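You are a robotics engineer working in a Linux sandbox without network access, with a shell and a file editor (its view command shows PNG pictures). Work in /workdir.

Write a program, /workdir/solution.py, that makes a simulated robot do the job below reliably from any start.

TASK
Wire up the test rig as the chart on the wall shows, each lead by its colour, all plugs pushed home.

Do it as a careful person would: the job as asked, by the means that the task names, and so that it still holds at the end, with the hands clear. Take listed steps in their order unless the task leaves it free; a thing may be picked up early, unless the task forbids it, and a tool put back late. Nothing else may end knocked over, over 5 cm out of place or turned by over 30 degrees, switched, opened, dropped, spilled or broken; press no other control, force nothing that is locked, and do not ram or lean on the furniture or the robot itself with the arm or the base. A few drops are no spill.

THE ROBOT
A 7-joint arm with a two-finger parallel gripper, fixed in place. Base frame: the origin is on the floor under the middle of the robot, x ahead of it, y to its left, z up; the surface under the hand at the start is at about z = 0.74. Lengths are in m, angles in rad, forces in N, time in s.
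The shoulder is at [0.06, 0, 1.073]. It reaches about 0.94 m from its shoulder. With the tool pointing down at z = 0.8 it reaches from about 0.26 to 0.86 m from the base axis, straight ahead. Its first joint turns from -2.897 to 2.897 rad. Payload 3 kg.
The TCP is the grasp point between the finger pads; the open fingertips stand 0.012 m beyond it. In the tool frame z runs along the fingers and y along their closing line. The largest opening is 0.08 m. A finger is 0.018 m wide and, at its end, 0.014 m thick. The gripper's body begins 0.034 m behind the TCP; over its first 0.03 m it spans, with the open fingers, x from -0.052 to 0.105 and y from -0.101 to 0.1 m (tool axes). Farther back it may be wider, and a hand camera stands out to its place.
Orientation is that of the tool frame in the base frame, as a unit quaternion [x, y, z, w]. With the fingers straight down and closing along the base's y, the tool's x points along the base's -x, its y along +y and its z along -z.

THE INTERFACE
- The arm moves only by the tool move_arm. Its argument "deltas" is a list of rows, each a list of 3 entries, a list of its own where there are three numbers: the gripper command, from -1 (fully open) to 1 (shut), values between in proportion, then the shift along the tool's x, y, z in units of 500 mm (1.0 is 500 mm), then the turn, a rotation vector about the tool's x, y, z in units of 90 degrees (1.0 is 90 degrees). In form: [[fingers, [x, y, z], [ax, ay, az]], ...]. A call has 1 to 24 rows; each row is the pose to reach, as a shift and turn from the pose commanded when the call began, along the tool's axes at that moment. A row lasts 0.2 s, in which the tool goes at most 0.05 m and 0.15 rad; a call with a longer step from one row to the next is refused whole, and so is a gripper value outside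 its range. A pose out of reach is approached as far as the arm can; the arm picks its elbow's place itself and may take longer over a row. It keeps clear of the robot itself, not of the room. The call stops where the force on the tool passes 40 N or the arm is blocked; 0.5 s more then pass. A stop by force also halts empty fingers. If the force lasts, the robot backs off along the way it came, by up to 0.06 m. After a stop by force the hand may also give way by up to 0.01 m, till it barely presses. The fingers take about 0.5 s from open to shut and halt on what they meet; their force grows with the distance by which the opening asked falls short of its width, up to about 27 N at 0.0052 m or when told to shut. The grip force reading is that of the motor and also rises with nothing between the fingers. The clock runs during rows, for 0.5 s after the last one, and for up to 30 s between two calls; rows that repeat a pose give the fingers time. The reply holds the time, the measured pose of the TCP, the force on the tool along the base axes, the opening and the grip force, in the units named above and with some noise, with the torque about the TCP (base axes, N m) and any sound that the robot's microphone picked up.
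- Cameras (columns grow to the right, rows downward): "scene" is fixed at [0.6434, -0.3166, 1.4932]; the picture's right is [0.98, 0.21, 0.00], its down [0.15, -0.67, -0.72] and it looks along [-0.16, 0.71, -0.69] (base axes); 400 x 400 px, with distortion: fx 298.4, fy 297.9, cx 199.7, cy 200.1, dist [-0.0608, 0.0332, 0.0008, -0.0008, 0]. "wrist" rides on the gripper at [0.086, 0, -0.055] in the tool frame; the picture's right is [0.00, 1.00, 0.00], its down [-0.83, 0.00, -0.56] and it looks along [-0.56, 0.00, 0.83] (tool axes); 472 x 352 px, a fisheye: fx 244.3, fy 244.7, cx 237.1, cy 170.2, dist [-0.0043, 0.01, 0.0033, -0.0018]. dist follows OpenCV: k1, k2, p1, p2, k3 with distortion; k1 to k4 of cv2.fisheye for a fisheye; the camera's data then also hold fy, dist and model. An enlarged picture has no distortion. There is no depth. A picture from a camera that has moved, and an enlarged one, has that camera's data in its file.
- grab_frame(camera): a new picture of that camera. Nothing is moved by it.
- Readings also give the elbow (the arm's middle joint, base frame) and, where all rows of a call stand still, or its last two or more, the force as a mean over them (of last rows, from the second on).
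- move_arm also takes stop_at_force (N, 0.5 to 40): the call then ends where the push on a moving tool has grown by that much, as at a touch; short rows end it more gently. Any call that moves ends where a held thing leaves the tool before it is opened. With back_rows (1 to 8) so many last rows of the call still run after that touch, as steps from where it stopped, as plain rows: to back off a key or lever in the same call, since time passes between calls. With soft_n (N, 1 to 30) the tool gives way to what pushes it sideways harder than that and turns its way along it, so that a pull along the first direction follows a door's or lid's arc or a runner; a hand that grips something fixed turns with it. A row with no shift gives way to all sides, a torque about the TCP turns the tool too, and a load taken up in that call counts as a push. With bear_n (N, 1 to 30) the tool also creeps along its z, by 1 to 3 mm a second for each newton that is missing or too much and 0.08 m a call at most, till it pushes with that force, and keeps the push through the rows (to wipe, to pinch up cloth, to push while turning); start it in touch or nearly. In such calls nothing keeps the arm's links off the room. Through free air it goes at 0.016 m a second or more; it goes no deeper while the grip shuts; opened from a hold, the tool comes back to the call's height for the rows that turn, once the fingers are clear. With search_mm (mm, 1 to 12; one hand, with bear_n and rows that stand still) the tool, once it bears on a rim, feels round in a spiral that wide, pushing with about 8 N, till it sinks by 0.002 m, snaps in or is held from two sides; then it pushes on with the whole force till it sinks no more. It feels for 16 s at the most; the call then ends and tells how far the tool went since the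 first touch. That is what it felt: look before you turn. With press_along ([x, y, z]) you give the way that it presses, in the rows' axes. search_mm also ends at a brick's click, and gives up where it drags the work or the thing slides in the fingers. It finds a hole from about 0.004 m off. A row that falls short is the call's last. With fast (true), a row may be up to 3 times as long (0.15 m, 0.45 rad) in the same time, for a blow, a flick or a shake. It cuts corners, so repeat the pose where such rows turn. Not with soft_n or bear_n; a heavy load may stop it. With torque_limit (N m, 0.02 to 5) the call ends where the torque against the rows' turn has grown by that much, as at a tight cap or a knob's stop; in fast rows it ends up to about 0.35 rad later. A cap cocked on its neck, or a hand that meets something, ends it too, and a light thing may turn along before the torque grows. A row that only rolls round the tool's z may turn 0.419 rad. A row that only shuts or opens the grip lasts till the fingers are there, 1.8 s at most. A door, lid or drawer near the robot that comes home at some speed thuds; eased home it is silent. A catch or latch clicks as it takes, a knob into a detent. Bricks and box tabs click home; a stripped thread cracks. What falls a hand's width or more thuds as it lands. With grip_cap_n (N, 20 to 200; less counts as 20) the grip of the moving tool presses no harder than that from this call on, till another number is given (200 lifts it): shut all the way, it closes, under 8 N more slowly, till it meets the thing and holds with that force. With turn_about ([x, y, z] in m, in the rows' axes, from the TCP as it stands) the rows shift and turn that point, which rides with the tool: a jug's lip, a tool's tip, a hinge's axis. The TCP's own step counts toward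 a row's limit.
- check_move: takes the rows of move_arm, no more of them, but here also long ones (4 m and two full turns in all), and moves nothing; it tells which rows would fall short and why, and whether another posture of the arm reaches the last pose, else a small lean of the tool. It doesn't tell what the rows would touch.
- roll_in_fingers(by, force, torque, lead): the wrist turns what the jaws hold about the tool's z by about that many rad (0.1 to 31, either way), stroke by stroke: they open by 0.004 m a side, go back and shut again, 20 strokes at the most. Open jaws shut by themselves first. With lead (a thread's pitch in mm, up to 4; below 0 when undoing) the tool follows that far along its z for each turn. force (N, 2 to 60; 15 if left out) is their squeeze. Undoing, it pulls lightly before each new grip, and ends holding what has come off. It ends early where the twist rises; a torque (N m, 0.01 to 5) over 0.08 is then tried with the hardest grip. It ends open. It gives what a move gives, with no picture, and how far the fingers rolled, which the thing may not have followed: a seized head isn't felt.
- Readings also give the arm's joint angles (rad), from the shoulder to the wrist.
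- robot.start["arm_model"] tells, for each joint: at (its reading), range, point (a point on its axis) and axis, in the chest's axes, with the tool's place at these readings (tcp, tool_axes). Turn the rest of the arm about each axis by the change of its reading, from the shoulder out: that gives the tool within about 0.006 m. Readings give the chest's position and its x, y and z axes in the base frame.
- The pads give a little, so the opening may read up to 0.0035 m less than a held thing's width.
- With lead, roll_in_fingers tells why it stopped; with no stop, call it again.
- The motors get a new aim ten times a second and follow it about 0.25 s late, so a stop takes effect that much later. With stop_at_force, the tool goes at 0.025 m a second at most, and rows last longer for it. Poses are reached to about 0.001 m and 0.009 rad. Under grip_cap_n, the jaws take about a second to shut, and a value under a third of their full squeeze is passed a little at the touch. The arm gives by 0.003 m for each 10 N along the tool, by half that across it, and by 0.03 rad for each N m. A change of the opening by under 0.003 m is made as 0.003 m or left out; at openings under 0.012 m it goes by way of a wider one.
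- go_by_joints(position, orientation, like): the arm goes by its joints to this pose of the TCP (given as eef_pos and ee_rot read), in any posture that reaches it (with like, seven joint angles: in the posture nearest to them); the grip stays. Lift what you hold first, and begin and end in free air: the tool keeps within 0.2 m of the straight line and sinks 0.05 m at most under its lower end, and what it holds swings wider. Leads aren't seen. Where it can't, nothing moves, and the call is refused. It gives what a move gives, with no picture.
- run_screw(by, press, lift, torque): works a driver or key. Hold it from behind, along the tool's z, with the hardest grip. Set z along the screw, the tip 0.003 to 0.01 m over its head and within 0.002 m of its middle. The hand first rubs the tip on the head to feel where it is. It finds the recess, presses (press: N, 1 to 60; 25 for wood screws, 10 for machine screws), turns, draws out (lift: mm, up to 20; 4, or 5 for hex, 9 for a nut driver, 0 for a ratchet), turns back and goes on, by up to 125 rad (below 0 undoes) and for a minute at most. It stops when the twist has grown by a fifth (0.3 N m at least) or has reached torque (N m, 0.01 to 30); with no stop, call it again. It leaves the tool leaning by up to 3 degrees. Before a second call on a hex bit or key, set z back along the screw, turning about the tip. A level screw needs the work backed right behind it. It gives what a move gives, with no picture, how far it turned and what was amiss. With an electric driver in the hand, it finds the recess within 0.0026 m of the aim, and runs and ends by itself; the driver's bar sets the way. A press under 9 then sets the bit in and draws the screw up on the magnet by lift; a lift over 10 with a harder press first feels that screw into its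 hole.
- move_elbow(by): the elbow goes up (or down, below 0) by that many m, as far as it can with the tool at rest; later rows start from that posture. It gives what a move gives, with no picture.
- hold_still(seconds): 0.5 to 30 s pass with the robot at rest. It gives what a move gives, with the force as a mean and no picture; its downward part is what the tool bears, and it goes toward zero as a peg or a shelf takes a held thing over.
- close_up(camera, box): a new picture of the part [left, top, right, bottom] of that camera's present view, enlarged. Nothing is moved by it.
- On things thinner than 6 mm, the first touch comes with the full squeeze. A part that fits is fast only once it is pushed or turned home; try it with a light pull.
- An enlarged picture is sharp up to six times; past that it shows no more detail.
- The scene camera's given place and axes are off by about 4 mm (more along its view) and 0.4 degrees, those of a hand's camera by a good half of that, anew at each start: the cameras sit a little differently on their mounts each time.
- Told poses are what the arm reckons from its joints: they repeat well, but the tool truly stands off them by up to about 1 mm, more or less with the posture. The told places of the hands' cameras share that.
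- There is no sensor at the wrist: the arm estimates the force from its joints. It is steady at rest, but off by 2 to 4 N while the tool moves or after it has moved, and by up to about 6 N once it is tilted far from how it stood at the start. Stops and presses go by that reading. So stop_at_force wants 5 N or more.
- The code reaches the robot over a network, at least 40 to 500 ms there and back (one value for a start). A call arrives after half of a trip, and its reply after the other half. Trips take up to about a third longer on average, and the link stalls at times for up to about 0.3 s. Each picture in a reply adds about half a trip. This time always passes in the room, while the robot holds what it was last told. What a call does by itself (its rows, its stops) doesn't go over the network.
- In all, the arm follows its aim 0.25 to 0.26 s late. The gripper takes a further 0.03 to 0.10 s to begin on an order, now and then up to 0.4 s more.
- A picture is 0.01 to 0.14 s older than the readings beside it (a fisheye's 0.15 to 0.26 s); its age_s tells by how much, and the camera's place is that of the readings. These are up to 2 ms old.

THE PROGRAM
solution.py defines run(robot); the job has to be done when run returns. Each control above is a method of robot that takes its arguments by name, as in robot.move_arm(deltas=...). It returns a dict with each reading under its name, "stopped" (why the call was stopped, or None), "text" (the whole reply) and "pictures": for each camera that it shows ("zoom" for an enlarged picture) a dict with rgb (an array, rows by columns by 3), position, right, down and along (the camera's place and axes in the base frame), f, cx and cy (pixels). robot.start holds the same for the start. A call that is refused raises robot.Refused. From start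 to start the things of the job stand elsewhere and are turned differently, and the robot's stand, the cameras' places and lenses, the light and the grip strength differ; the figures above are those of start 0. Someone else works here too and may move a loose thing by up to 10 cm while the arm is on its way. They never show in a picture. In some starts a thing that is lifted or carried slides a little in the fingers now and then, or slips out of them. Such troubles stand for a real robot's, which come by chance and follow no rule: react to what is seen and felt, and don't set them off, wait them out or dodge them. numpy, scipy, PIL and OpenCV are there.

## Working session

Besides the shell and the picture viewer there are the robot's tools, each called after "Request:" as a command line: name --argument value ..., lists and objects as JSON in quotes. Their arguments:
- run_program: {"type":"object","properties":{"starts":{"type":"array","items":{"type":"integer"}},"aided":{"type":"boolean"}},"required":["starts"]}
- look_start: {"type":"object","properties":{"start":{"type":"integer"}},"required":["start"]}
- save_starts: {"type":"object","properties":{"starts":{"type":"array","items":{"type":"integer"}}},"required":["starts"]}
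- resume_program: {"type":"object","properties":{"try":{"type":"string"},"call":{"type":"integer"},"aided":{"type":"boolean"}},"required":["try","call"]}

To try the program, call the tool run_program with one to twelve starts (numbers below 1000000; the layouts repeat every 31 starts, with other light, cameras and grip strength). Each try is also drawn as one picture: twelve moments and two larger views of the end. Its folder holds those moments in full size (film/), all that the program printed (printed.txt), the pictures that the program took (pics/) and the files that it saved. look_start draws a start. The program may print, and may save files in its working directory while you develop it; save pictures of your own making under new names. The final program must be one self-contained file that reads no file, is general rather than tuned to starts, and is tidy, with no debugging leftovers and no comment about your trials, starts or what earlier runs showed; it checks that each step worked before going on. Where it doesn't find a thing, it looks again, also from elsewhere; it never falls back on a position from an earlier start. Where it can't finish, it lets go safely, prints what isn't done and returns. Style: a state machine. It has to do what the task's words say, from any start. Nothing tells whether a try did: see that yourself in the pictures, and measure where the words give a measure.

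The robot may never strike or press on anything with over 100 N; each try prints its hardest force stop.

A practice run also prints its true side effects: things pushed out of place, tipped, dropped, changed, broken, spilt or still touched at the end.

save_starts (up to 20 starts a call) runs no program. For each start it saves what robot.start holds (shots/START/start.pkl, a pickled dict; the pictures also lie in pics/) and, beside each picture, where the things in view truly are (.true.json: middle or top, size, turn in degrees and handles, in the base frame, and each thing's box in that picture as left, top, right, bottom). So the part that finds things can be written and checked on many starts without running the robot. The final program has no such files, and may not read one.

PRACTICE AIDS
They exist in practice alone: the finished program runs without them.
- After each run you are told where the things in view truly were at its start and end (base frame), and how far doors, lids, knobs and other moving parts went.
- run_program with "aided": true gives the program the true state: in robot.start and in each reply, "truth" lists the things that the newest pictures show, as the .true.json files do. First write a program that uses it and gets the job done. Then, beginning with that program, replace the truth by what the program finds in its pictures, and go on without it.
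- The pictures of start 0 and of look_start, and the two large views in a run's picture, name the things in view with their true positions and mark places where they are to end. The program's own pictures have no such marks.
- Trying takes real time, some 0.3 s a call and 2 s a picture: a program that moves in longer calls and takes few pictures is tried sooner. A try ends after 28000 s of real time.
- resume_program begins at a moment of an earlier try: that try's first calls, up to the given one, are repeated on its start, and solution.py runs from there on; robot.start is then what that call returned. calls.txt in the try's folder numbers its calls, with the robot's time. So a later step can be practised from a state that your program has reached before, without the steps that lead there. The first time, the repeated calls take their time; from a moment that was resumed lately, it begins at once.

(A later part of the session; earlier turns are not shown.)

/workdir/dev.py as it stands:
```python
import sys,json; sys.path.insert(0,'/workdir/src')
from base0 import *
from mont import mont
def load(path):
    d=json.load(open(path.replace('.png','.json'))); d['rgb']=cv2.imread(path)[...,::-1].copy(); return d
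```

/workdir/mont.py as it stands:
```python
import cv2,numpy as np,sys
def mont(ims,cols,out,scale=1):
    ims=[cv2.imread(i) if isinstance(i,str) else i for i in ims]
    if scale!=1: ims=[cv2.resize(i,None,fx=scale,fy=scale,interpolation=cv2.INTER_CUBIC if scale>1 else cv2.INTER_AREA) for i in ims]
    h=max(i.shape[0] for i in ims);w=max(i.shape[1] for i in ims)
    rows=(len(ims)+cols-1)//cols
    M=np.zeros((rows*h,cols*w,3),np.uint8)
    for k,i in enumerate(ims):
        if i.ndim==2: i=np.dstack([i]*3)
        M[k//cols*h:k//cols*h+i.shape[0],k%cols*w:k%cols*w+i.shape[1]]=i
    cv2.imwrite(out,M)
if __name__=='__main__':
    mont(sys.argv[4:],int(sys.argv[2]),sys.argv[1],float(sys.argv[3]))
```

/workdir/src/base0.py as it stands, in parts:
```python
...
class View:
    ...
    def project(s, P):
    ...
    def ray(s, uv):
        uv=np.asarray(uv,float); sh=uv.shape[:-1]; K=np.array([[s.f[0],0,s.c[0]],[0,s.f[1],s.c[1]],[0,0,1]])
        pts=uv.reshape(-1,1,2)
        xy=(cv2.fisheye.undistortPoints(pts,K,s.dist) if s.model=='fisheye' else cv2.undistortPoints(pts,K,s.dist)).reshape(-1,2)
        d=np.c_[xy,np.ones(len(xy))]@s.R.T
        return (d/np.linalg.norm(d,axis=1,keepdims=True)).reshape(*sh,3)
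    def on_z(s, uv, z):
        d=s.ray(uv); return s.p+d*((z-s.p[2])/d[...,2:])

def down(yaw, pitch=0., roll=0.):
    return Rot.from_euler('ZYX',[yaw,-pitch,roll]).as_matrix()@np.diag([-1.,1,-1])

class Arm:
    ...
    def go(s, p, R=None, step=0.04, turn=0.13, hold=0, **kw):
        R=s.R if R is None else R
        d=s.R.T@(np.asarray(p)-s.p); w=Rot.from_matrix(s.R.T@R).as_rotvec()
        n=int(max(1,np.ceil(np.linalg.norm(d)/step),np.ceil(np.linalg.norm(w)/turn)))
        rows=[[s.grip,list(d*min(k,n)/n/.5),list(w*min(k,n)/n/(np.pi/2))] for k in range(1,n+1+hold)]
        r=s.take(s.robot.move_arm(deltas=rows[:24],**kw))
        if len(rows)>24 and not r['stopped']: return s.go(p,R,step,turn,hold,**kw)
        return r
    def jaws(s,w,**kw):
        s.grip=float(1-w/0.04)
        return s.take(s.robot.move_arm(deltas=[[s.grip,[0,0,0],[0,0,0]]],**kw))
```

View /workdir/v/a.png

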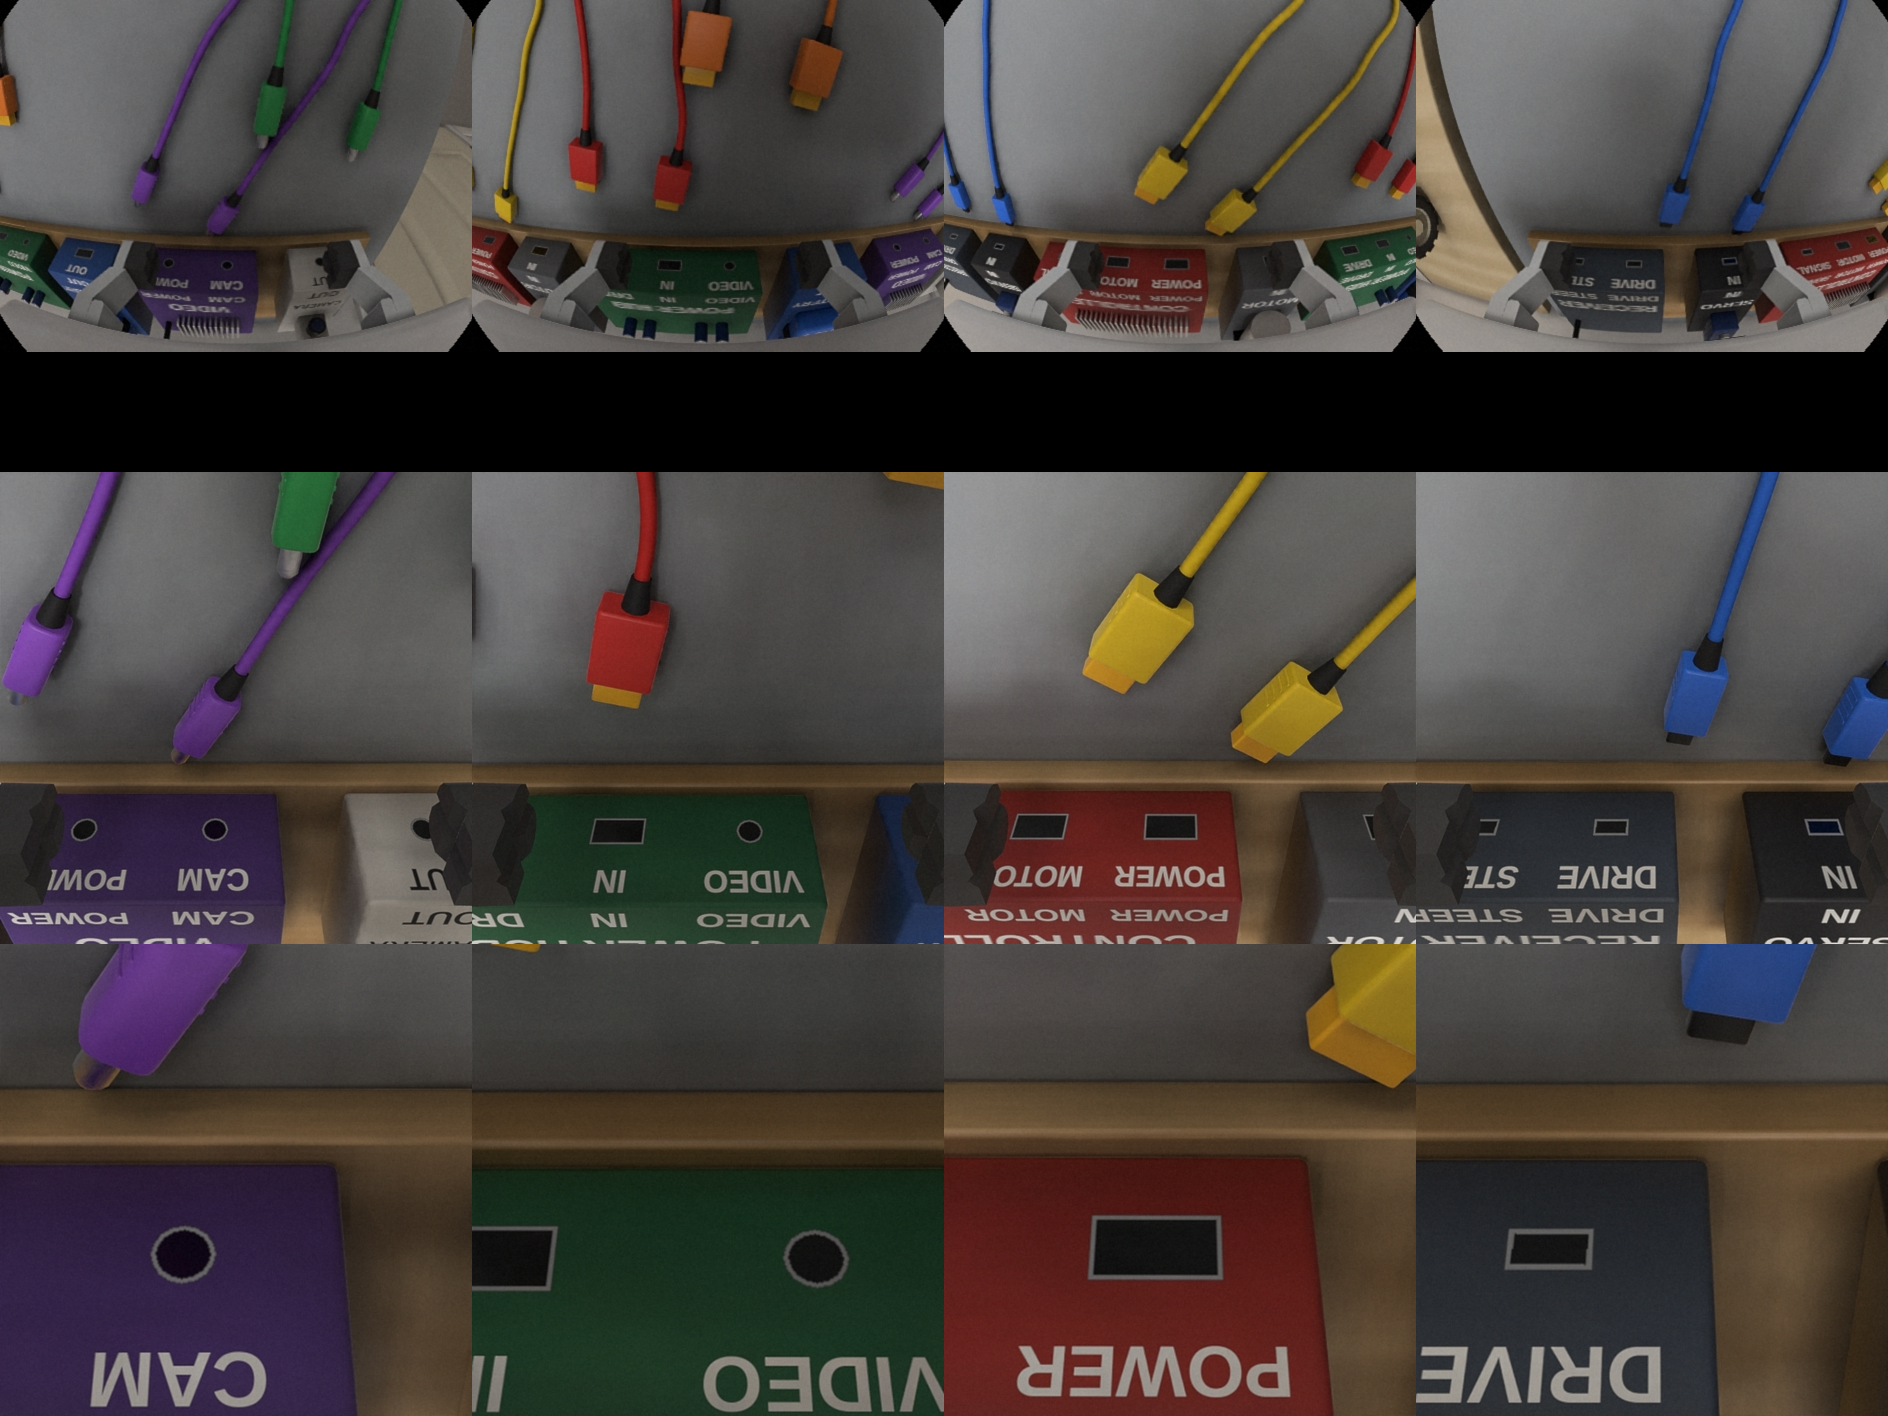

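```bash
cd /workdir; cat > exp/e2.py <<'E'
def run(robot):
    a=Arm(robot); yaw=np.radians(45); O=np.array([.587,.422,0]); Z=Rot.from_euler('z',yaw).as_matrix()
    W=lambda x,y,z: O+Z@np.array([x,y,z]); log=[]
    def shot(box):
        r=robot.close_up(camera='wrist',box=box); log.append((dict(a.r),r['pictures']['zoom']))
    for y in np.arange(0.35,-0.36,-0.1):
        a.go(W(-0.03,y,0.85),down(yaw,0.5),hold=2); shot([137,100,337,240])
    for y in np.arange(-0.3,0.36,0.1):
        a.go(W(-0.09,y,0.85),down(yaw,0.6),hold=2); shot([137,100,337,240])
    a.go(W(-0.15,-0.1,0.9),down(yaw,0.),hold=2)
    for w in (0.04,0.018,0):
        r=a.jaws(w); print(r['text']); shot([167,200,307,340])
        v=View(robot.start['pictures']['scene']); u=v.project(a.p+[0,0,0.03])
        robot.close_up(camera='scene',box=[int(u[0]-40),int(u[1]-40),int(u[0]+40),int(u[1]+40)])
    pickle.dump(log,open('log.pkl','wb'))
E
cat src/base0.py exp/e2.py > solution.py
```

```text
(no output)
```

Request:
run_program --starts '[0]' --aided true

```text
start 0: the program ran to its end; ended at 33 s after 40 calls; force stops 0; side effects: none; picture: runs/005_start0/film.png
truly, at the start (base frame, m): green lead middle [0.204, 0.539, 0.744]; green plug middle [0.272, 0.622, 0.745], turned -53.0 degrees; green plug middle [0.303, 0.58, 0.746], turned -53.0 degrees; purple lead middle [0.277, 0.557, 0.742]; purple plug middle [0.37, 0.611, 0.745], turned -74.0 degrees; purple plug middle [0.385, 0.561, 0.745], turned -74.0 degrees; orange lead middle [0.333, 0.367, 0.742]; orange plug middle [0.404, 0.447, 0.745], turned -56.0 degrees; orange plug middle [0.433, 0.404, 0.745], turned -56.0 degrees; red lead middle [0.431, 0.357, 0.742]; red plug middle [0.499, 0.442, 0.745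], turned -60.0 degrees; red plug middle [0.525, 0.397, 0.745], turned -60.0 degrees; yellow lead middle [0.525, 0.31, 0.742]; yellow plug middle [0.621, 0.356, 0.745], turned -79.0 degrees; yellow plug middle [0.631, 0.305, 0.745], turned -79.0 degrees; blue lead middle [0.67, 0.165, 0.742]
truly, at the end (base frame, m): green lead middle [0.204, 0.539, 0.744]; green plug middle [0.272, 0.622, 0.745], turned -53.0 degrees; green plug middle [0.303, 0.58, 0.746], turned -53.0 degrees; purple lead middle [0.277, 0.557, 0.742]; purple plug middle [0.37, 0.611, 0.745], turned -74.0 degrees; purple plug middle [0.385, 0.561, 0.745], turned -74.0 degrees; orange lead middle [0.333, 0.367, 0.742]; orange plug middle [0.404, 0.447, 0.745], turned -56.0 degrees; orange plug middle [0.433, 0.404, 0.745], turned -56.0 degrees; red lead middle [0.431, 0.357, 0.742]; red plug middle [0.499, 0.442, 0.745], turned -60.0 degrees; red plug middle [0.525, 0.397, 0.745], turned -60.0 degrees; yellow lead middle [0.525, 0.31, 0.742]; yellow plug middle [0.621, 0.356, 0.745], turned -79.0 degrees; yellow plug middle [0.631, 0.305, 0.745], turned -79.0 degrees; blue lead middle [0.67, 0.165, 0.742]
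t: 30.0
eef_pos: [0.551, 0.2447, 0.8995]
ee_rot: [-0.381, 0.924, 0.0, -0.001]
ft_force: [-1.6, 1.4, 1.2]
mean force: [-1.04, 1.05, 1.2]
ft_torque: [-0.22, -0.06, 0.01]
grip_width: 0.04
grasp_force: 0.0
joint angles: [0.967, 0.291, -0.503, 2.218, 0.222, 0.681, -0.473]
elbow: [0.1841, 0.1091, 1.355]
joints allow a turn about the tool's z of: [2.967, -3.316]
chest position: [0.0001, 0.0001, 1.073]
chest axes: [[1.0, 0.0, 0.0], [0.0, 1.0, 0.0], [0.0, 0.0, 1.0]]
t: 31.2
eef_pos: [0.551, 0.2447, 0.8995]
ee_rot: [-0.381, 0.924, 0.0, -0.001]
ft_force: [-1.5, 1.4, 1.2]
mean force: [-1.56, 1.37, 1.23]
ft_torque: [-0.21, -0.06, 0.02]
grip_width: 0.0179
grasp_force: 0.1
joint angles: [0.967, 0.291, -0.503, 2.218, 0.222, 0.681, -0.473]
elbow: [0.1841, 0.1091, 1.355]
joints allow a turn about the tool's z of: [2.967, -3.316]
chest position: [0.0001, 0.0001, 1.073]
chest axes: [[1.0, 0.0, 0.0], [0.0, 1.0, 0.0], [0.0, 0.0, 1.0]]
t: 32.3
eef_pos: [0.551, 0.2447, 0.8995]
ee_rot: [-0.381, 0.924, 0.0, -0.001]
ft_force: [-1.5, 1.3, 1.2]
mean force: [-1.53, 1.37, 1.23]
ft_torque: [-0.21, -0.05, 0.02]
grip_width: 0.0
grasp_force: 20.9
joint angles: [0.967, 0.291, -0.503, 2.218, 0.222, 0.681, -0.473]
elbow: [0.1841, 0.1091, 1.355]
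joints allow a turn about the tool's z of: [2.967, -3.316]
chest position: [0.0001, 0.0001, 1.073]
chest axes: [[1.0, 0.0, 0.0], [0.0, 1.0, 0.0], [0.0, 0.0, 1.0]]
```

```bash
cd /workdir; rm v/a.png; d=$(ls -d runs/* | tail -1); ls $d; python3 mont.py v/a.png 4 0.8 $(ls $d/pics/*zoom.png | head -8) $(ls $d/pics/*zoom.png | tail -8)
```

```text
calls.txt
film
film.png
log.pkl
pics
printed.txt
solution.py
```

View /workdir/v/a.png

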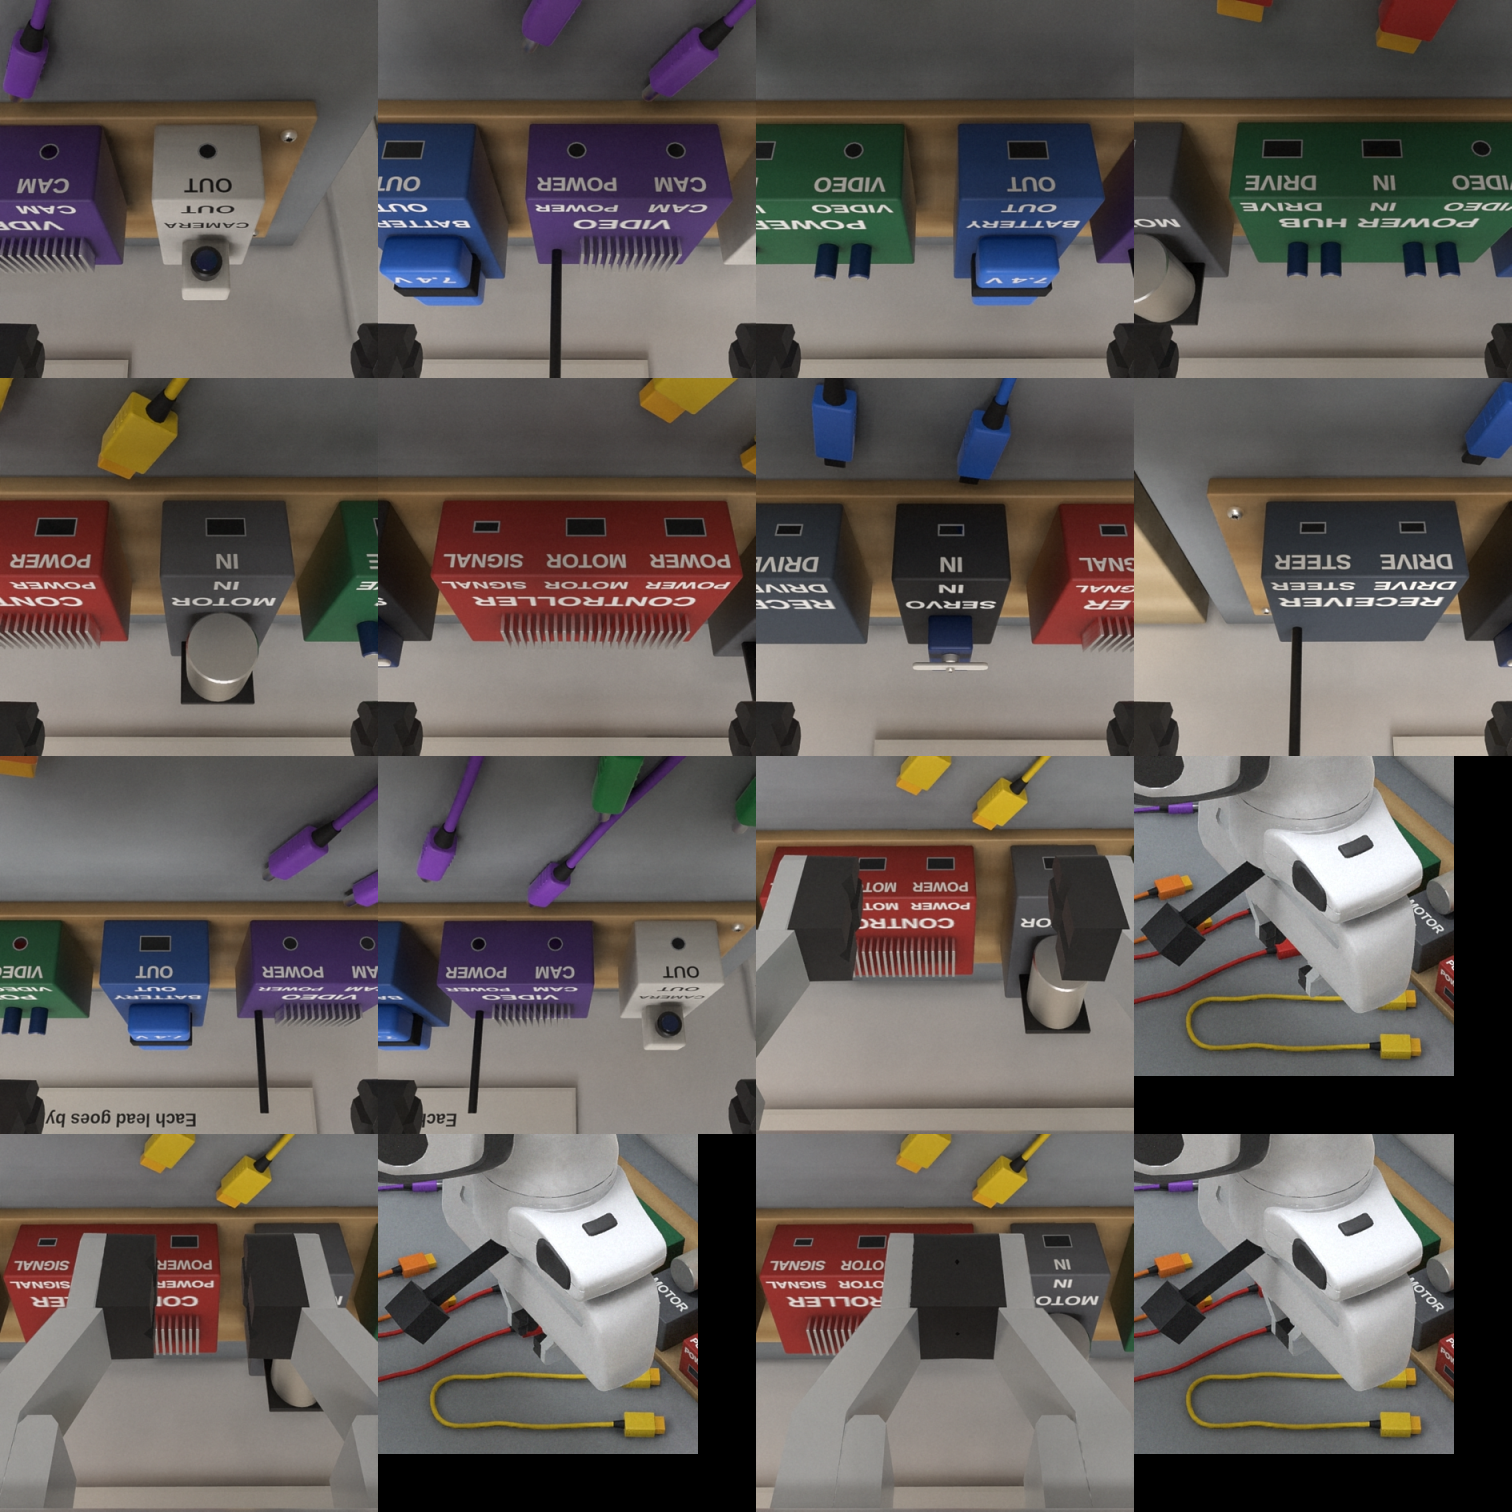

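```bash
cd /workdir; cat > t1.py <<'E'
from dev import *
np.set_printoptions(precision=4,suppress=True,linewidth=150)
log=pickle.load(open('runs/005_start0/log.pkl','rb'))[:15]
yaw=np.radians(45); O=np.array([.587,.422,0]); Z=Rot.from_euler('z',yaw).as_matrix()
obs=[];ims=[]
for r,p in log:
    v=View(p); yc=((v.p-O)@Z)[1]
    ys=yc+np.arange(0.08,-0.08,-0.0001); zs=np.arange(0.79,0.735,-0.0001)
    P=O+np.stack(np.broadcast_arrays(0.008,ys[None],zs[:,None]),-1)@Z.T
    uv=v.project(P).astype(np.float32); im=cv2.remap(v.rgb,uv[...,0],uv[...,1],cv2.INTER_CUBIC); ims.append(im[...,::-1])
    g=cv2.GaussianBlur(im.mean(2),(0,0),1)
    n,l,st,c=cv2.connectedComponentsWithStats((g<55).astype(np.uint8),connectivity=4)
    for k in range(1,n):
        x,y,w,h,a=st[k]
        if 40<w<170 and 25<h<100 and a>0.7*w*h:
            u=[cv2.getRectSubPix(uv[...,i].copy(),(1,1),tuple(c[k]))[0,0] for i in (0,1)]
            obs.append((ys[0]-c[k][0]*1e-4,zs[0]-c[k][1]*1e-4,w,h,v.p,v.ray(np.array(u))))
obs.sort(key=lambda o:-o[0]);G=[]
for o in obs:
    if G and abs(G[-1][-1][0]-o[0])<0.005: G[-1].append(o)
    else: G.append([o])
for g in G:
    A=sum(np.eye(3)-np.outer(o[5],o[5]) for o in g); b=sum((np.eye(3)-np.outer(o[5],o[5]))@o[4] for o in g)
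    print(len(g),(np.linalg.solve(A,b)-O)@Z if len(g)>1 else None,[(round(float(o[0]),4),round(float(o[1]),4),int(o[2]),int(o[3])) for o in g])
mont([ims[i] for i in (0,3,5,7)],1,'v/a.png',0.6)
E
python3 t1.py
```

```text
2 [0.0119 0.3583 0.7662] [(0.3584, 0.7683, 65, 64), (0.3569, 0.7681, 65, 64)]
3 [0.0119 0.2946 0.7661] [(0.2964, 0.7683, 64, 63), (0.2944, 0.7682, 64, 61), (0.2935, 0.7683, 65, 64)]
3 [0.0116 0.2544 0.7666] [(0.2553, 0.7682, 64, 62), (0.2547, 0.7683, 64, 62), (0.2529, 0.7685, 63, 62)]
3 [0.0125 0.1845 0.7659] [(0.1869, 0.7683, 144, 71), (0.1846, 0.7686, 144, 72), (0.1834, 0.7684, 145, 74)]
1 None [(0.1781, 0.7681, 62, 72)]
3 [0.0125 0.1142 0.7659] [(0.1155, 0.7684, 65, 63), (0.1138, 0.7682, 63, 63), (0.1122, 0.7685, 66, 64)]
3 [0.0118 0.074  0.7664] [(0.0747, 0.7683, 145, 72), (0.0735, 0.7685, 146, 74), (0.0725, 0.7678, 144, 72)]
3 [0.0118 0.0341 0.7664] [(0.0355, 0.7683, 145, 71), (0.0347, 0.7685, 145, 73), (0.0333, 0.7678, 144, 72)]
3 [ 0.011  -0.0341  0.7666] [(-0.0333, 0.7679, 144, 72), (-0.0347, 0.7683, 145, 73), (-0.035, 0.7678, 143, 71)]
3 [ 0.0115 -0.102   0.7661] [(-0.1007, 0.7684, 144, 72), (-0.1016, 0.7679, 144, 71), (-0.1034, 0.7679, 145, 73)]
3 [ 0.0119 -0.1419  0.7659] [(-0.1409, 0.768, 144, 70), (-0.1422, 0.768, 145, 74), (-0.1431, 0.7674, 145, 71)]
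3 [ 0.0124 -0.1821  0.7653] [(-0.181, 0.768, 90, 39), (-0.1824, 0.7675, 89, 38), (-0.1843, 0.7679, 89, 38)]
3 [ 0.0122 -0.2473  0.7655] [(-0.2461, 0.7675, 90, 37), (-0.2475, 0.768, 90, 40), (-0.2484, 0.7672, 89, 36)]
3 [ 0.0115 -0.3124  0.7657] [(-0.3108, 0.768, 89, 38), (-0.3123, 0.7672, 89, 37), (-0.3132, 0.7677, 90, 38)]
2 [ 0.0104 -0.3523  0.7662] [(-0.3516, 0.7672, 88, 37), (-0.3522, 0.7678, 90, 38)]
```

View /workdir/v/a.png

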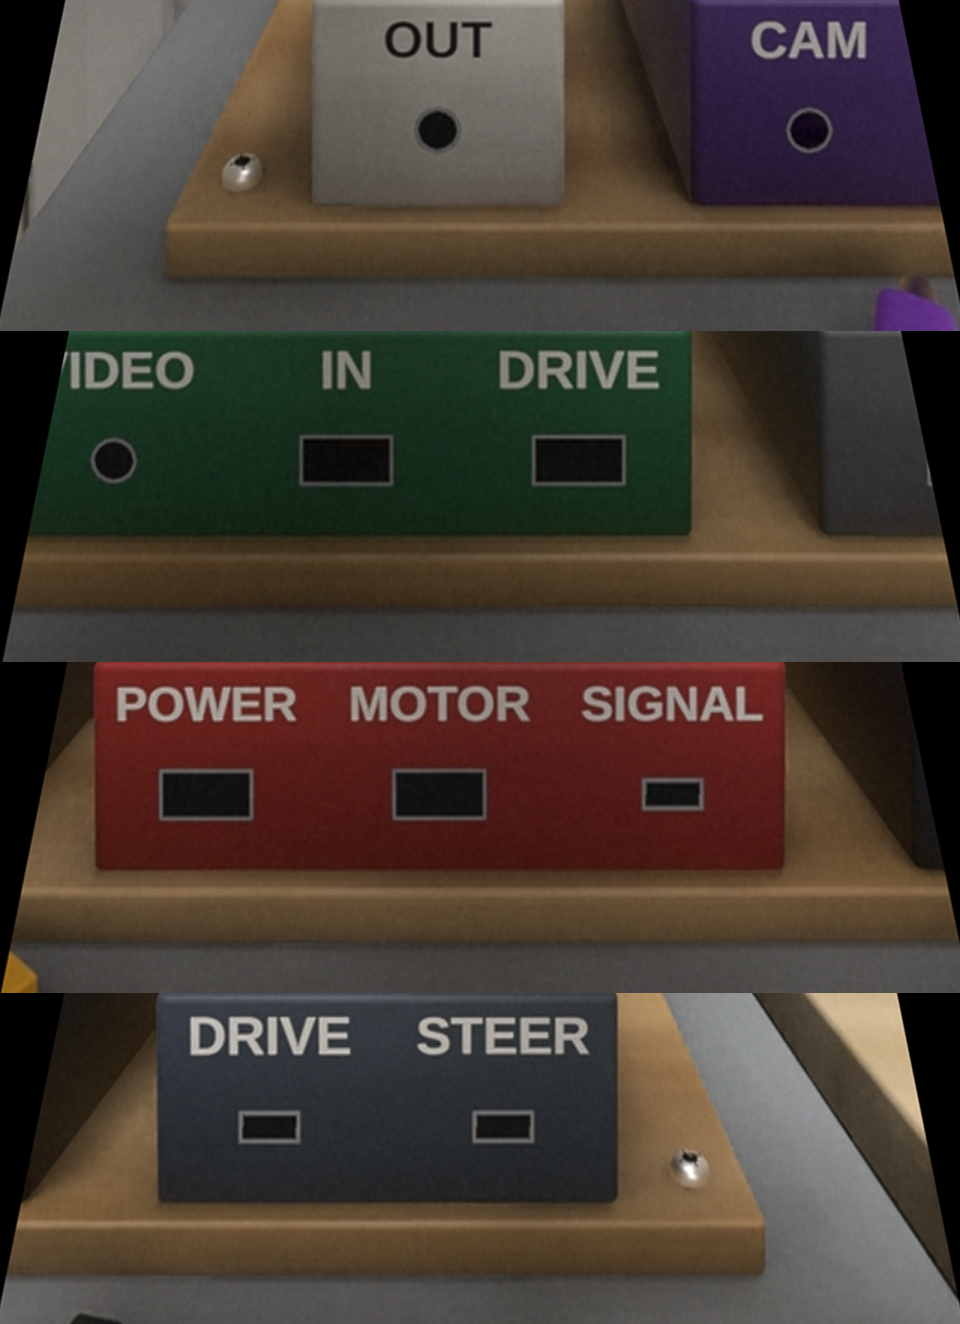

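```bash
cd /workdir; python3 - <<'E'
from dev import *
np.set_printoptions(precision=4,suppress=True,linewidth=150)
log=pickle.load(open('runs/005_start0/log.pkl','rb'))
s=pickle.load(open('shots/0/start.pkl','rb'))
for r,p in [(s,s['pictures']['wrist'])]+log[::2]:
    R=Rot.from_quat(r['ee_rot']).as_matrix(); v=View(p)
    print(R.T@(v.p-r['eef_pos']),Rot.from_matrix(R.T@v.R).as_rotvec(), r['joint angles'])
print(r['eef_pos'],r['ee_rot'],p['f'],p['cx'],p['cy'])
print(log[3][0].get('truth')[:2], len(log[3][0]['truth']))
print([t for t in log[8][0]['truth'] if t['name'][0] in 'bw'])
for k in range(0,31,5):
    s=pickle.load(open(f'shots/{k}/start.pkl','rb')); w=s['pictures']['wrist']; print(w['f'],w['fy'],w['cx'],w['cy'],w['dist'])
E
```

```text
[ 0.0865  0.0005 -0.0548] [-0.4665 -0.4679  1.5199] [1.038, -0.3, 0.003, 2.541, 0.002, 0.899, 1.044]
[ 0.0857  0.0014 -0.0549] [-0.4658 -0.4695  1.5221] [1.223, 0.637, -0.075, 1.892, -0.749, 0.199, 1.096]
[ 0.0857  0.0012 -0.0549] [-0.4659 -0.469   1.5193] [0.846, 0.543, -0.04, 2.107, -0.775, -0.014, 0.808]
[ 0.0855  0.0011 -0.0552] [-0.4647 -0.4678  1.5209] [0.157, 0.606, 0.342, 2.082, -0.721, 0.016, 0.326]
[ 0.0856  0.0009 -0.055 ] [-0.4659 -0.4682  1.5204] [-0.339, 0.852, 0.649, 1.808, -0.614, 0.248, -0.182]
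[ 0.0855  0.0013 -0.0549] [-0.4645 -0.4679  1.5211] [-0.583, 0.866, 0.744, 1.941, -0.625, 0.12, -0.33]
[ 0.0855  0.0008 -0.0547] [-0.4681 -0.4687  1.5201] [0.035, 0.541, 0.333, 2.299, -0.503, -0.234, 0.009]
[ 0.0855  0.0011 -0.0546] [-0.467  -0.4688  1.5205] [0.904, 0.454, -0.056, 2.426, 0.052, -0.335, 0.019]
[ 0.0859  0.001  -0.0547] [-0.4665 -0.4685  1.5191] [1.744, 0.602, -0.463, 2.232, 0.541, -0.164, 0.077]
[ 0.0857  0.0013 -0.0546] [-0.467  -0.4688  1.5218] [0.967, 0.291, -0.503, 2.218, 0.222, 0.681, -0.473]
[0.551, 0.2447, 0.8995] [-0.381, 0.924, 0.0, -0.001] 639.2 236.1 -78.6
[{'name': 'green lead', 'centre': [0.204, 0.539, 0.744], 'corners': [[0.161, 0.485, 0.744], [0.284, 0.566, 0.746], [0.253, 0.608, 0.746], [0.143, 0.513, 0.742]], 'top_z': 0.746}, {'name': 'green plug', 'centre': [0.272, 0.622, 0.745], 'size': [0.011, 0.011, 0.034], 'yaw': -53.0, 'tilt': 90, 'foot_top_z': [0.74, 0.751]}] 16
[{'name': 'blue lead', 'centre': [0.67, 0.165, 0.742], 'corners': [[0.633, 0.117, 0.742], [0.753, 0.185, 0.745], [0.724, 0.228, 0.745], [0.609, 0.153, 0.742]], 'top_z': 0.745}]
244.3 244.7 237.1 170.2 [-0.0043  0.01    0.0033 -0.0018]
244.3 244.7 237.1 170.2 [-0.0043  0.01    0.0033 -0.0018]
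244.3 244.7 237.1 170.2 [-0.0043  0.01    0.0033 -0.0018]
244.3 244.7 237.1 170.2 [-0.0043  0.01    0.0033 -0.0018]
244.3 244.7 237.1 170.2 [-0.0043  0.01    0.0033 -0.0018]
244.3 244.7 237.1 170.2 [-0.0043  0.01    0.0033 -0.0018]
244.3 244.7 237.1 170.2 [-0.0043  0.01    0.0033 -0.0018]
```

```bash
cd /workdir; cat > t2.py <<'E'
from dev import *
np.set_printoptions(precision=4,suppress=True,linewidth=150)
yaw=np.radians(45); O=np.array([.587,.422,0]); Z=Rot.from_euler('z',yaw).as_matrix(); O=O+Z@[0.0118,0.003,0]
log=pickle.load(open('runs/005_start0/log.pkl','rb'))
def on_y(k,uv,y):
    v=View(log[k][1]); d=v.ray(np.array(uv,float))@Z; p=(v.p-O)@Z; return p+d*(y-p[1])/d[1]
def on_x(k,uv,x):
    v=View(log[k][1]); d=v.ray(np.array(uv,float))@Z; p=(v.p-O)@Z; return p+d*(x-p[0])/d[0]
def tri(*a):
    g=[(v.p,v.ray(np.array(u,float))) for v,u in a]
    A=sum(np.eye(3)-np.outer(o[1],o[1]) for o in g); b=sum((np.eye(3)-np.outer(o[1],o[1]))@o[0] for o in g)
    return (np.linalg.solve(A,b)-O)@Z
S=lambda k,x,y:(View(load(f'runs/003_start0/pics/00{k}_zoom.png')),(x%600/1.5,y%600/1.5))
Wv=lambda k,x,y:(View(log[k][1]),(x%378/.8,y%378/.8))
print('box top',on_x(5,(210/.8,(574-378)/.8),0),'box bottom',on_x(5,(210/.8,(502-378)/.8),0))
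v=View(log[5][1]);print('back',(v.on_z(np.array([100/.8,(641-378)/.8]),0.788)-O)@Z, 'board edge',(v.on_z(np.array([100/.8,(478-378)/.8]),0.742)-O)@Z)
print('motor face centre',tri(S(3,1557,313),Wv(4,223,645)))
print('motor plate top',tri(S(3,1645,238),Wv(4,217,703)))
print('antenna video',tri(S(2,910,165),Wv(14,472,1112)))
print('antenna video foot',tri(S(2,907,272),Wv(1,557,252)))
print('antenna rx foot',tri(S(5,983,947),Wv(7,1297,630)))
print('battery front top',tri(S(2,950,335),Wv(2,1016,258)))
print('servo horn',tri(S(5,722,692),Wv(6,951,669)))
print('camera top',tri(S(2,760,128),Wv(0,206,289)))
E
python3 t2.py
```

```text
box top [ 0.     -0.1444  0.7868] box bottom [ 0.     -0.1437  0.7534]
back [ 0.0806 -0.2012  0.788 ] board edge [-0.0013 -0.1904  0.742 ]
motor face centre [ 0.0285 -0.0403  0.8033]
motor plate top [ 0.0711 -0.0401  0.8206]
antenna video [0.0515 0.2418 0.8451]
antenna video foot [0.051  0.2409 0.7873]
antenna rx foot [ 0.0431 -0.3661  0.7925]
battery front top [0.0307 0.1766 0.7985]
servo horn [ 0.0337 -0.2525  0.8118]
camera top [0.0385 0.3534 0.8086]
```

```bash
cd /workdir; cat > src/rig0.py <<'E'
from scipy.optimize import least_squares, minimize
TABLE=0.74; SOCKET_Z=TABLE+0.023
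UNITS=[('camera',0.044,'r'),('video',0.08,'rr'),('battery',0.056,'w'),('hub',0.12,'rww'),('motor',0.052,'w'),('controller',0.12,'wws'),('servo',0.046,'s'),('receiver',0.08,'ss')]
SOCK=[];UY={}; _y=0.377
for n,w,ks in UNITS:
    UY[n]=(_y-w/2,w)
    for i,k in enumerate(ks): SOCK.append((_y-w/2-(i-(len(ks)-1)/2)*0.04,k))
    _y-=w+0.022
HOLE={'r':(0.0066,0.0066),'w':(0.0148,0.0074),'s':(0.0092,0.0040)}
def rz(a): return Rot.from_euler('z',a).as_matrix()
def sample(img,uv,border=0):
    uv=np.asarray(uv,np.float32); sh=uv.shape[:-1]; f=uv.reshape(-1,2); n=len(f); pad=-n%1024
    f=np.r_[f,np.zeros((pad,2),np.float32)].reshape(-1,1024,2)
    o=cv2.remap(img,f,None,cv2.INTER_LINEAR,borderValue=(border,)*4)
    return o.reshape(-1,*img.shape[2:])[:n].reshape(sh+img.shape[2:])
def find_rig(v):
    rgb=v.rgb.astype(np.float32); g=np.median(rgb.reshape(-1,3)/(rgb.mean(2).reshape(-1,1)+1),0)
    hsv=cv2.cvtColor(cv2.GaussianBlur(rgb/g,(0,0),0.7),cv2.COLOR_RGB2HSV)
    sat=np.clip((hsv[...,1]-0.2)/0.2,0,1)
    maps={n:(sat*np.clip(2-np.abs((hsv[...,0]-h+180)%360-180)/14,0,1)).astype(np.float32) for n,h in dict(video=270,battery=218,hub=140,controller=2).items()}
    s=0.005; xs=np.arange(-0.6,1.2,s); ys=np.arange(-1.1,1.1,s)
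    P=np.stack(np.broadcast_arrays(xs[None],ys[:,None],TABLE+0.04),-1); uv=v.project(P); uv[(P-v.p)@v.R[:,2]<0.3]=-9
    o={n:np.sqrt(np.maximum(cv2.GaussianBlur(sample(m,uv),(0,0),0.015/s)-cv2.GaussianBlur(sample(m,uv),(0,0),0.06/s),0)) for n,m in maps.items()}
    best=(-1,)
    for yaw in np.radians(np.arange(-100,101,2)):
        t=0
        for n,m in o.items():
            d=rz(yaw)@[0.035,UY[n][0],0]/s
            t=t+cv2.warpAffine(m,np.float32([[1,0,-d[0]],[0,1,-d[1]]]),m.shape[::-1])
        j,i=np.unravel_index(t.argmax(),t.shape)
        if t[j,i]>best[0]: best=(t[j,i],xs[i],ys[j],yaw)
    pts={}
    for n in maps:
        y,w=UY[n]; yy=np.linspace(y-w/2,y+w/2,12)
        pts[n]=np.array([[x,y,TABLE+z] for y in yy for x,z in [(0,.012),(0,.022),(0,.032)]+[(x,.044) for x in np.linspace(0,.085,8)]])
        maps[n]=cv2.GaussianBlur(cv2.morphologyEx(maps[n],cv2.MORPH_CLOSE,np.ones((9,9))),(0,0),1.5)
    def cost(q): return -np.mean([sample(maps[n],v.project(p@rz(q[2]).T+[q[0],q[1],0])).mean() for n,p in pts.items()])
    q=np.array(best[1:]); r=minimize(cost,q,method='Nelder-Mead',options=dict(initial_simplex=q+np.r_[[[0,0,0]],np.diag([.008,.008,.03])],xatol=5e-4,fatol=1e-3))
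    return r.x,-r.fun,best[0]
def hole_template(kind,s):
    w,h=HOLE[kind]; y=np.arange(-int((w/2+.0012)/s),int((w/2+.0012)/s)+1)[None]*s; z=np.arange(-int((h/2+.0012)/s),int((h/2+.0012)/s)+1)[:,None]*s
    d=np.hypot(y,z)-w/2 if kind=='r' else np.maximum(abs(y)-w/2,abs(z)-h/2)
    rim=np.exp(-((d-.0003)/.00025)**2); inn=np.exp(-((d+.0004)/.0003)**2); core=(d<-.0005)*1.
    return [(k/k.sum()).astype(np.float32) for k in (rim,inn,core)]
def find_hole(v,centre,R,kind,reach):
    s=1e-4; rim,inn,core=hole_template(kind,s); n=int(reach/s)
    y=(np.arange(rim.shape[1]+2*n)-n-rim.shape[1]//2)*s; z=(np.arange(rim.shape[0]+2*n)-n-rim.shape[0]//2)*s
    P=centre+y[None,:,None]*R[:,1]+z[:,None,None]*R[:,2]; uv=v.project(P)
    g=sample(v.rgb.min(2).astype(np.float32),uv); ok=sample(np.ones(v.rgb.shape[:2],np.float32),uv)
    a,b,c=[cv2.matchTemplate(np.sqrt(g),k,cv2.TM_CCORR) for k in (rim,inn,core)]
    sd=np.sqrt(np.maximum(cv2.matchTemplate(g,rim,cv2.TM_CCORR)-a*a,0))
    q=(a-np.maximum(b,c)-sd)/(a+1)*(cv2.matchTemplate(ok,rim,cv2.TM_CCORR)>.999)
    j,i=np.unravel_index(q.argmax(),q.shape); sc=q[j,i]
    if not(4<j<2*n-4 and 4<i<2*n-4): return None,sc
    e=(a-b)[j-4:j+5,i-4:i+5]; e=np.maximum(e-0.9*e.max(),0)
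    j=j+e.sum(1)@np.arange(-4,5)/e.sum(); i=i+e.sum(0)@np.arange(-4,5)/e.sum()
    return centre+(i-n)*s*R[:,1]+(j-n)*s*R[:,2],sc
E
cat >> dev.py <<'E'
exec(open('/workdir/src/rig0.py').read())
np.set_printoptions(precision=4,suppress=True,linewidth=170)
E
python3 - <<'E'
from dev import *
ims=[]
for s in range(31):
    d=pickle.load(open(f'shots/{s}/start.pkl','rb')); v=View(d['pictures']['scene']); t=time.time(); q,sc,b=find_rig(v)
    R=rz(q[2]);O=np.r_[q[:2],0]
    T=json.load(open(f'shots/{s}/pics/000_scene.true.json'))['things']
    pl=np.array([np.r_[((t['centre']-O)@R)[:2],(t['yaw']+90-np.degrees(q[2])+90)%180-90] for t in T if 'plug' in t['name']])
    print(s,q[:2],round(np.degrees(q[2]),1),round(sc,2),round(float(b),2),'shoulder in rig',(([.06,0,0]-O)@R)[:2],'reach',[round(float(np.linalg.norm((O+R@[-0.013,y,0])[:2]-[.06,0])),3) for y in (.355,-.355)],pl.min(0),pl.max(0))
    im=v.rgb[...,::-1].copy()
    cv2.polylines(im,[np.int32(v.project(np.array([[-.01,.4,.75],[.125,.4,.75],[.125,-.4,.75],[-.01,-.4,.75]])@R.T+O)*16)],True,(255,0,255),1,cv2.LINE_AA,4); ims.append(im)
print(time.time()-t)
mont(ims,8,'v/a.png',0.55)
E
```

```text
0 [0.5923 0.4267] 43.5 0.79 2.73 shoulder in rig [-0.6798  0.0565] reach [0.731, 0.784] [ -0.1312  -0.115  -32.4742] [-0.0278  0.3621 -6.4742]
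1 [1.1726 0.6328] 33.5 0.8 2.87 shoulder in rig [-1.2771  0.0865] reach [1.292, 1.339] [ -0.879    0.2354 -19.5011] [-0.6592  0.5833 44.4989]
2 [1.0445 0.6459] 43.3 0.79 3.05 shoulder in rig [-1.1594  0.2053] reach [1.156, 1.276] [ -0.6108   0.0991 -26.309 ] [-0.4768  0.5229  6.691 ]
3 [0.6011 0.8913] 44.8 0.56 2.96 shoulder in rig [-1.012  -0.2514] reach [1.169, 1.004] [ -0.5625  -0.382  -15.7919] [-0.4107 -0.0677 16.2081]
4 [1.034  0.6589] 43.2 0.76 3.03 shoulder in rig [-1.1611  0.1861] reach [1.16, 1.269] [ -0.5655   0.0912 -35.1804] [-0.4669  0.6146 28.8196]
5 [0.6298 0.3836] 43.9 0.76 2.75 shoulder in rig [-0.6766  0.1185] reach [0.704, 0.815] [ -0.1455  -0.1109 -15.8856] [-0.0219  0.4084  8.1144]
6 [0.5945 0.4325] 43.5 0.79 2.81 shoulder in rig [-0.6855  0.054 ] reach [0.737, 0.787] [ -0.1402  -0.075  -13.4784] [-0.0292  0.3382 38.5216]
7 [0.9965 0.6056] 44.6 0.7 3.11 shoulder in rig [-1.0922  0.2256] reach [1.087, 1.225] [ -0.6195   0.0062 -23.5591] [-0.4407  0.4152 23.4409]
8 [0.5206 0.4984] 44.0 0.78 2.76 shoulder in rig [-0.6776 -0.0381] reach [0.772, 0.736] [ -0.1585  -0.1388 -16.0359] [-0.0304  0.3884 46.9641]
9 [0.894  0.6207] 45.2 0.56 3.17 shoulder in rig [-1.0281  0.1541] reach [1.035, 1.136] [ -0.4937   0.0625 -29.1882] [-0.4242  0.5595 23.8118]
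10 [0.6002 0.5118] 43.4 0.79 2.79 shoulder in rig [-0.7442 -0.001 ] reach [0.813, 0.812] [-0.2294 -0.19    6.6228] [-0.0423  0.257  35.6228]
11 [0.5595 0.5368] 43.6 0.79 2.7 shoulder in rig [-0.7319 -0.0443] reach [0.822, 0.783] [-0.1932 -0.115   0.4035] [-0.0356  0.3445 33.4035]
12 [1.0032 0.6881] 43.9 0.75 3.07 shoulder in rig [-1.1568  0.1579] reach [1.161, 1.254] [ -0.5848   0.0904 -12.8871] [-0.4647  0.5722 39.1129]
13 [0.5241 0.5077] 43.6 0.77 2.74 shoulder in rig [-0.6862 -0.0481] reach [0.785, 0.74] [-0.1627 -0.1257 -1.5574] [-0.0314  0.3089 35.4426]
14 [ 0.7779 -0.1565] -0.4 0.84 2.72 shoulder in rig [-0.719   0.1514] reach [0.735, 0.869] [ -0.1335  -0.1333 -17.592 ] [-0.0308  0.2981 21.408 ]
15 [0.4916 0.5395] 43.1 0.79 2.82 shoulder in rig [-0.6837 -0.0992] reach [0.81, 0.718] [ -0.2257  -0.0639 -30.0903] [-0.051   0.3047  9.9097]
16 [0.6751 0.4392] 44.6 0.84 2.61 shoulder in rig [-0.7463  0.1192] reach [0.77, 0.873] [ -0.1576  -0.0747 -18.6004] [-0.0435  0.3362 33.3996]
17 [0.6866 0.8674] 44.5 0.57 3.04 shoulder in rig [-1.055  -0.1788] reach [1.171, 1.057] [ -0.496   -0.3621 -26.5374] [-0.3986  0.1227 16.4626]
18 [0.596  0.4284] 43.9 0.8 2.68 shoulder in rig [-0.6833  0.0628] reach [0.731, 0.79] [ -0.1224  -0.1416 -16.887 ] [-0.0278  0.3489 16.113 ]
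19 [0.5507 0.4126] 43.1 0.78 2.76 shoulder in rig [-0.6403  0.0336] reach [0.705, 0.738] [ -0.2009  -0.0744 -23.0604] [-0.0408  0.28   27.9396]
20 [0.6006 0.4288] 43.7 0.78 2.71 shoulder in rig [-0.6871  0.0637] reach [0.734, 0.794] [ -0.1467  -0.1905 -28.7175] [-0.0363  0.3921 31.2825]
21 [0.635  0.4033] 43.1 0.76 2.76 shoulder in rig [-0.6954  0.0987] reach [0.729, 0.819] [ -0.2289  -0.0586 -10.1276] [-0.0427  0.2647 32.8724]
22 [0.6952 0.7987] 44.9 0.49 3.1 shoulder in rig [-1.0138 -0.1166] reach [1.106, 1.029] [ -0.4666  -0.3409 -23.9444] [-0.3583  0.1562 27.0556]
23 [0.5009 0.4684] 44.2 0.81 2.79 shoulder in rig [-0.6427 -0.0279] reach [0.737, 0.71] [ -0.2315  -0.1298 -14.2488] [-0.0493  0.2682 39.7512]
24 [0.6266 0.3955] 43.2 0.79 2.79 shoulder in rig [-0.6837  0.0998] reach [0.718, 0.81] [-0.1415 -0.1569 -8.2215] [-0.0426  0.3443 32.7785]
25 [0.5928 0.5092] 43.2 0.81 2.79 shoulder in rig [-0.737  -0.0061] reach [0.809, 0.804] [ -0.159   -0.1194 -34.231 ] [-0.0492  0.3743 17.769 ]
26 [0.632  0.4607] 43.0 0.76 2.77 shoulder in rig [-0.7325  0.053 ] reach [0.78, 0.827] [ -0.1784  -0.1282 -30.9865] [-0.033   0.3313 24.0135]
27 [0.6044 0.4131] 43.4 0.78 2.76 shoulder in rig [-0.6794  0.0735] reach [0.723, 0.792] [ -0.1438  -0.1334 -31.3662] [-0.0199  0.3711 13.6338]
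28 [0.5284 0.5028] 44.1 0.78 2.88 shoulder in rig [-0.6862 -0.0357] reach [0.778, 0.745] [ -0.1719  -0.1107 -25.0534] [-0.0348  0.3221 29.9466]
29 [1.2067 0.3139] 4.7 0.67 3.05 shoulder in rig [-1.1686 -0.2189] reach [1.29, 1.164] [ -0.5826  -0.4662 -28.6997] [-0.4842 -0.0026  5.3003]
30 [0.5931 0.5146] 43.1 0.83 2.79 shoulder in rig [-0.7408 -0.0117] reach [0.815, 0.805] [ -0.1458  -0.0631 -23.0792] [-0.0396  0.3378 37.9208]
0.256838321685791
```

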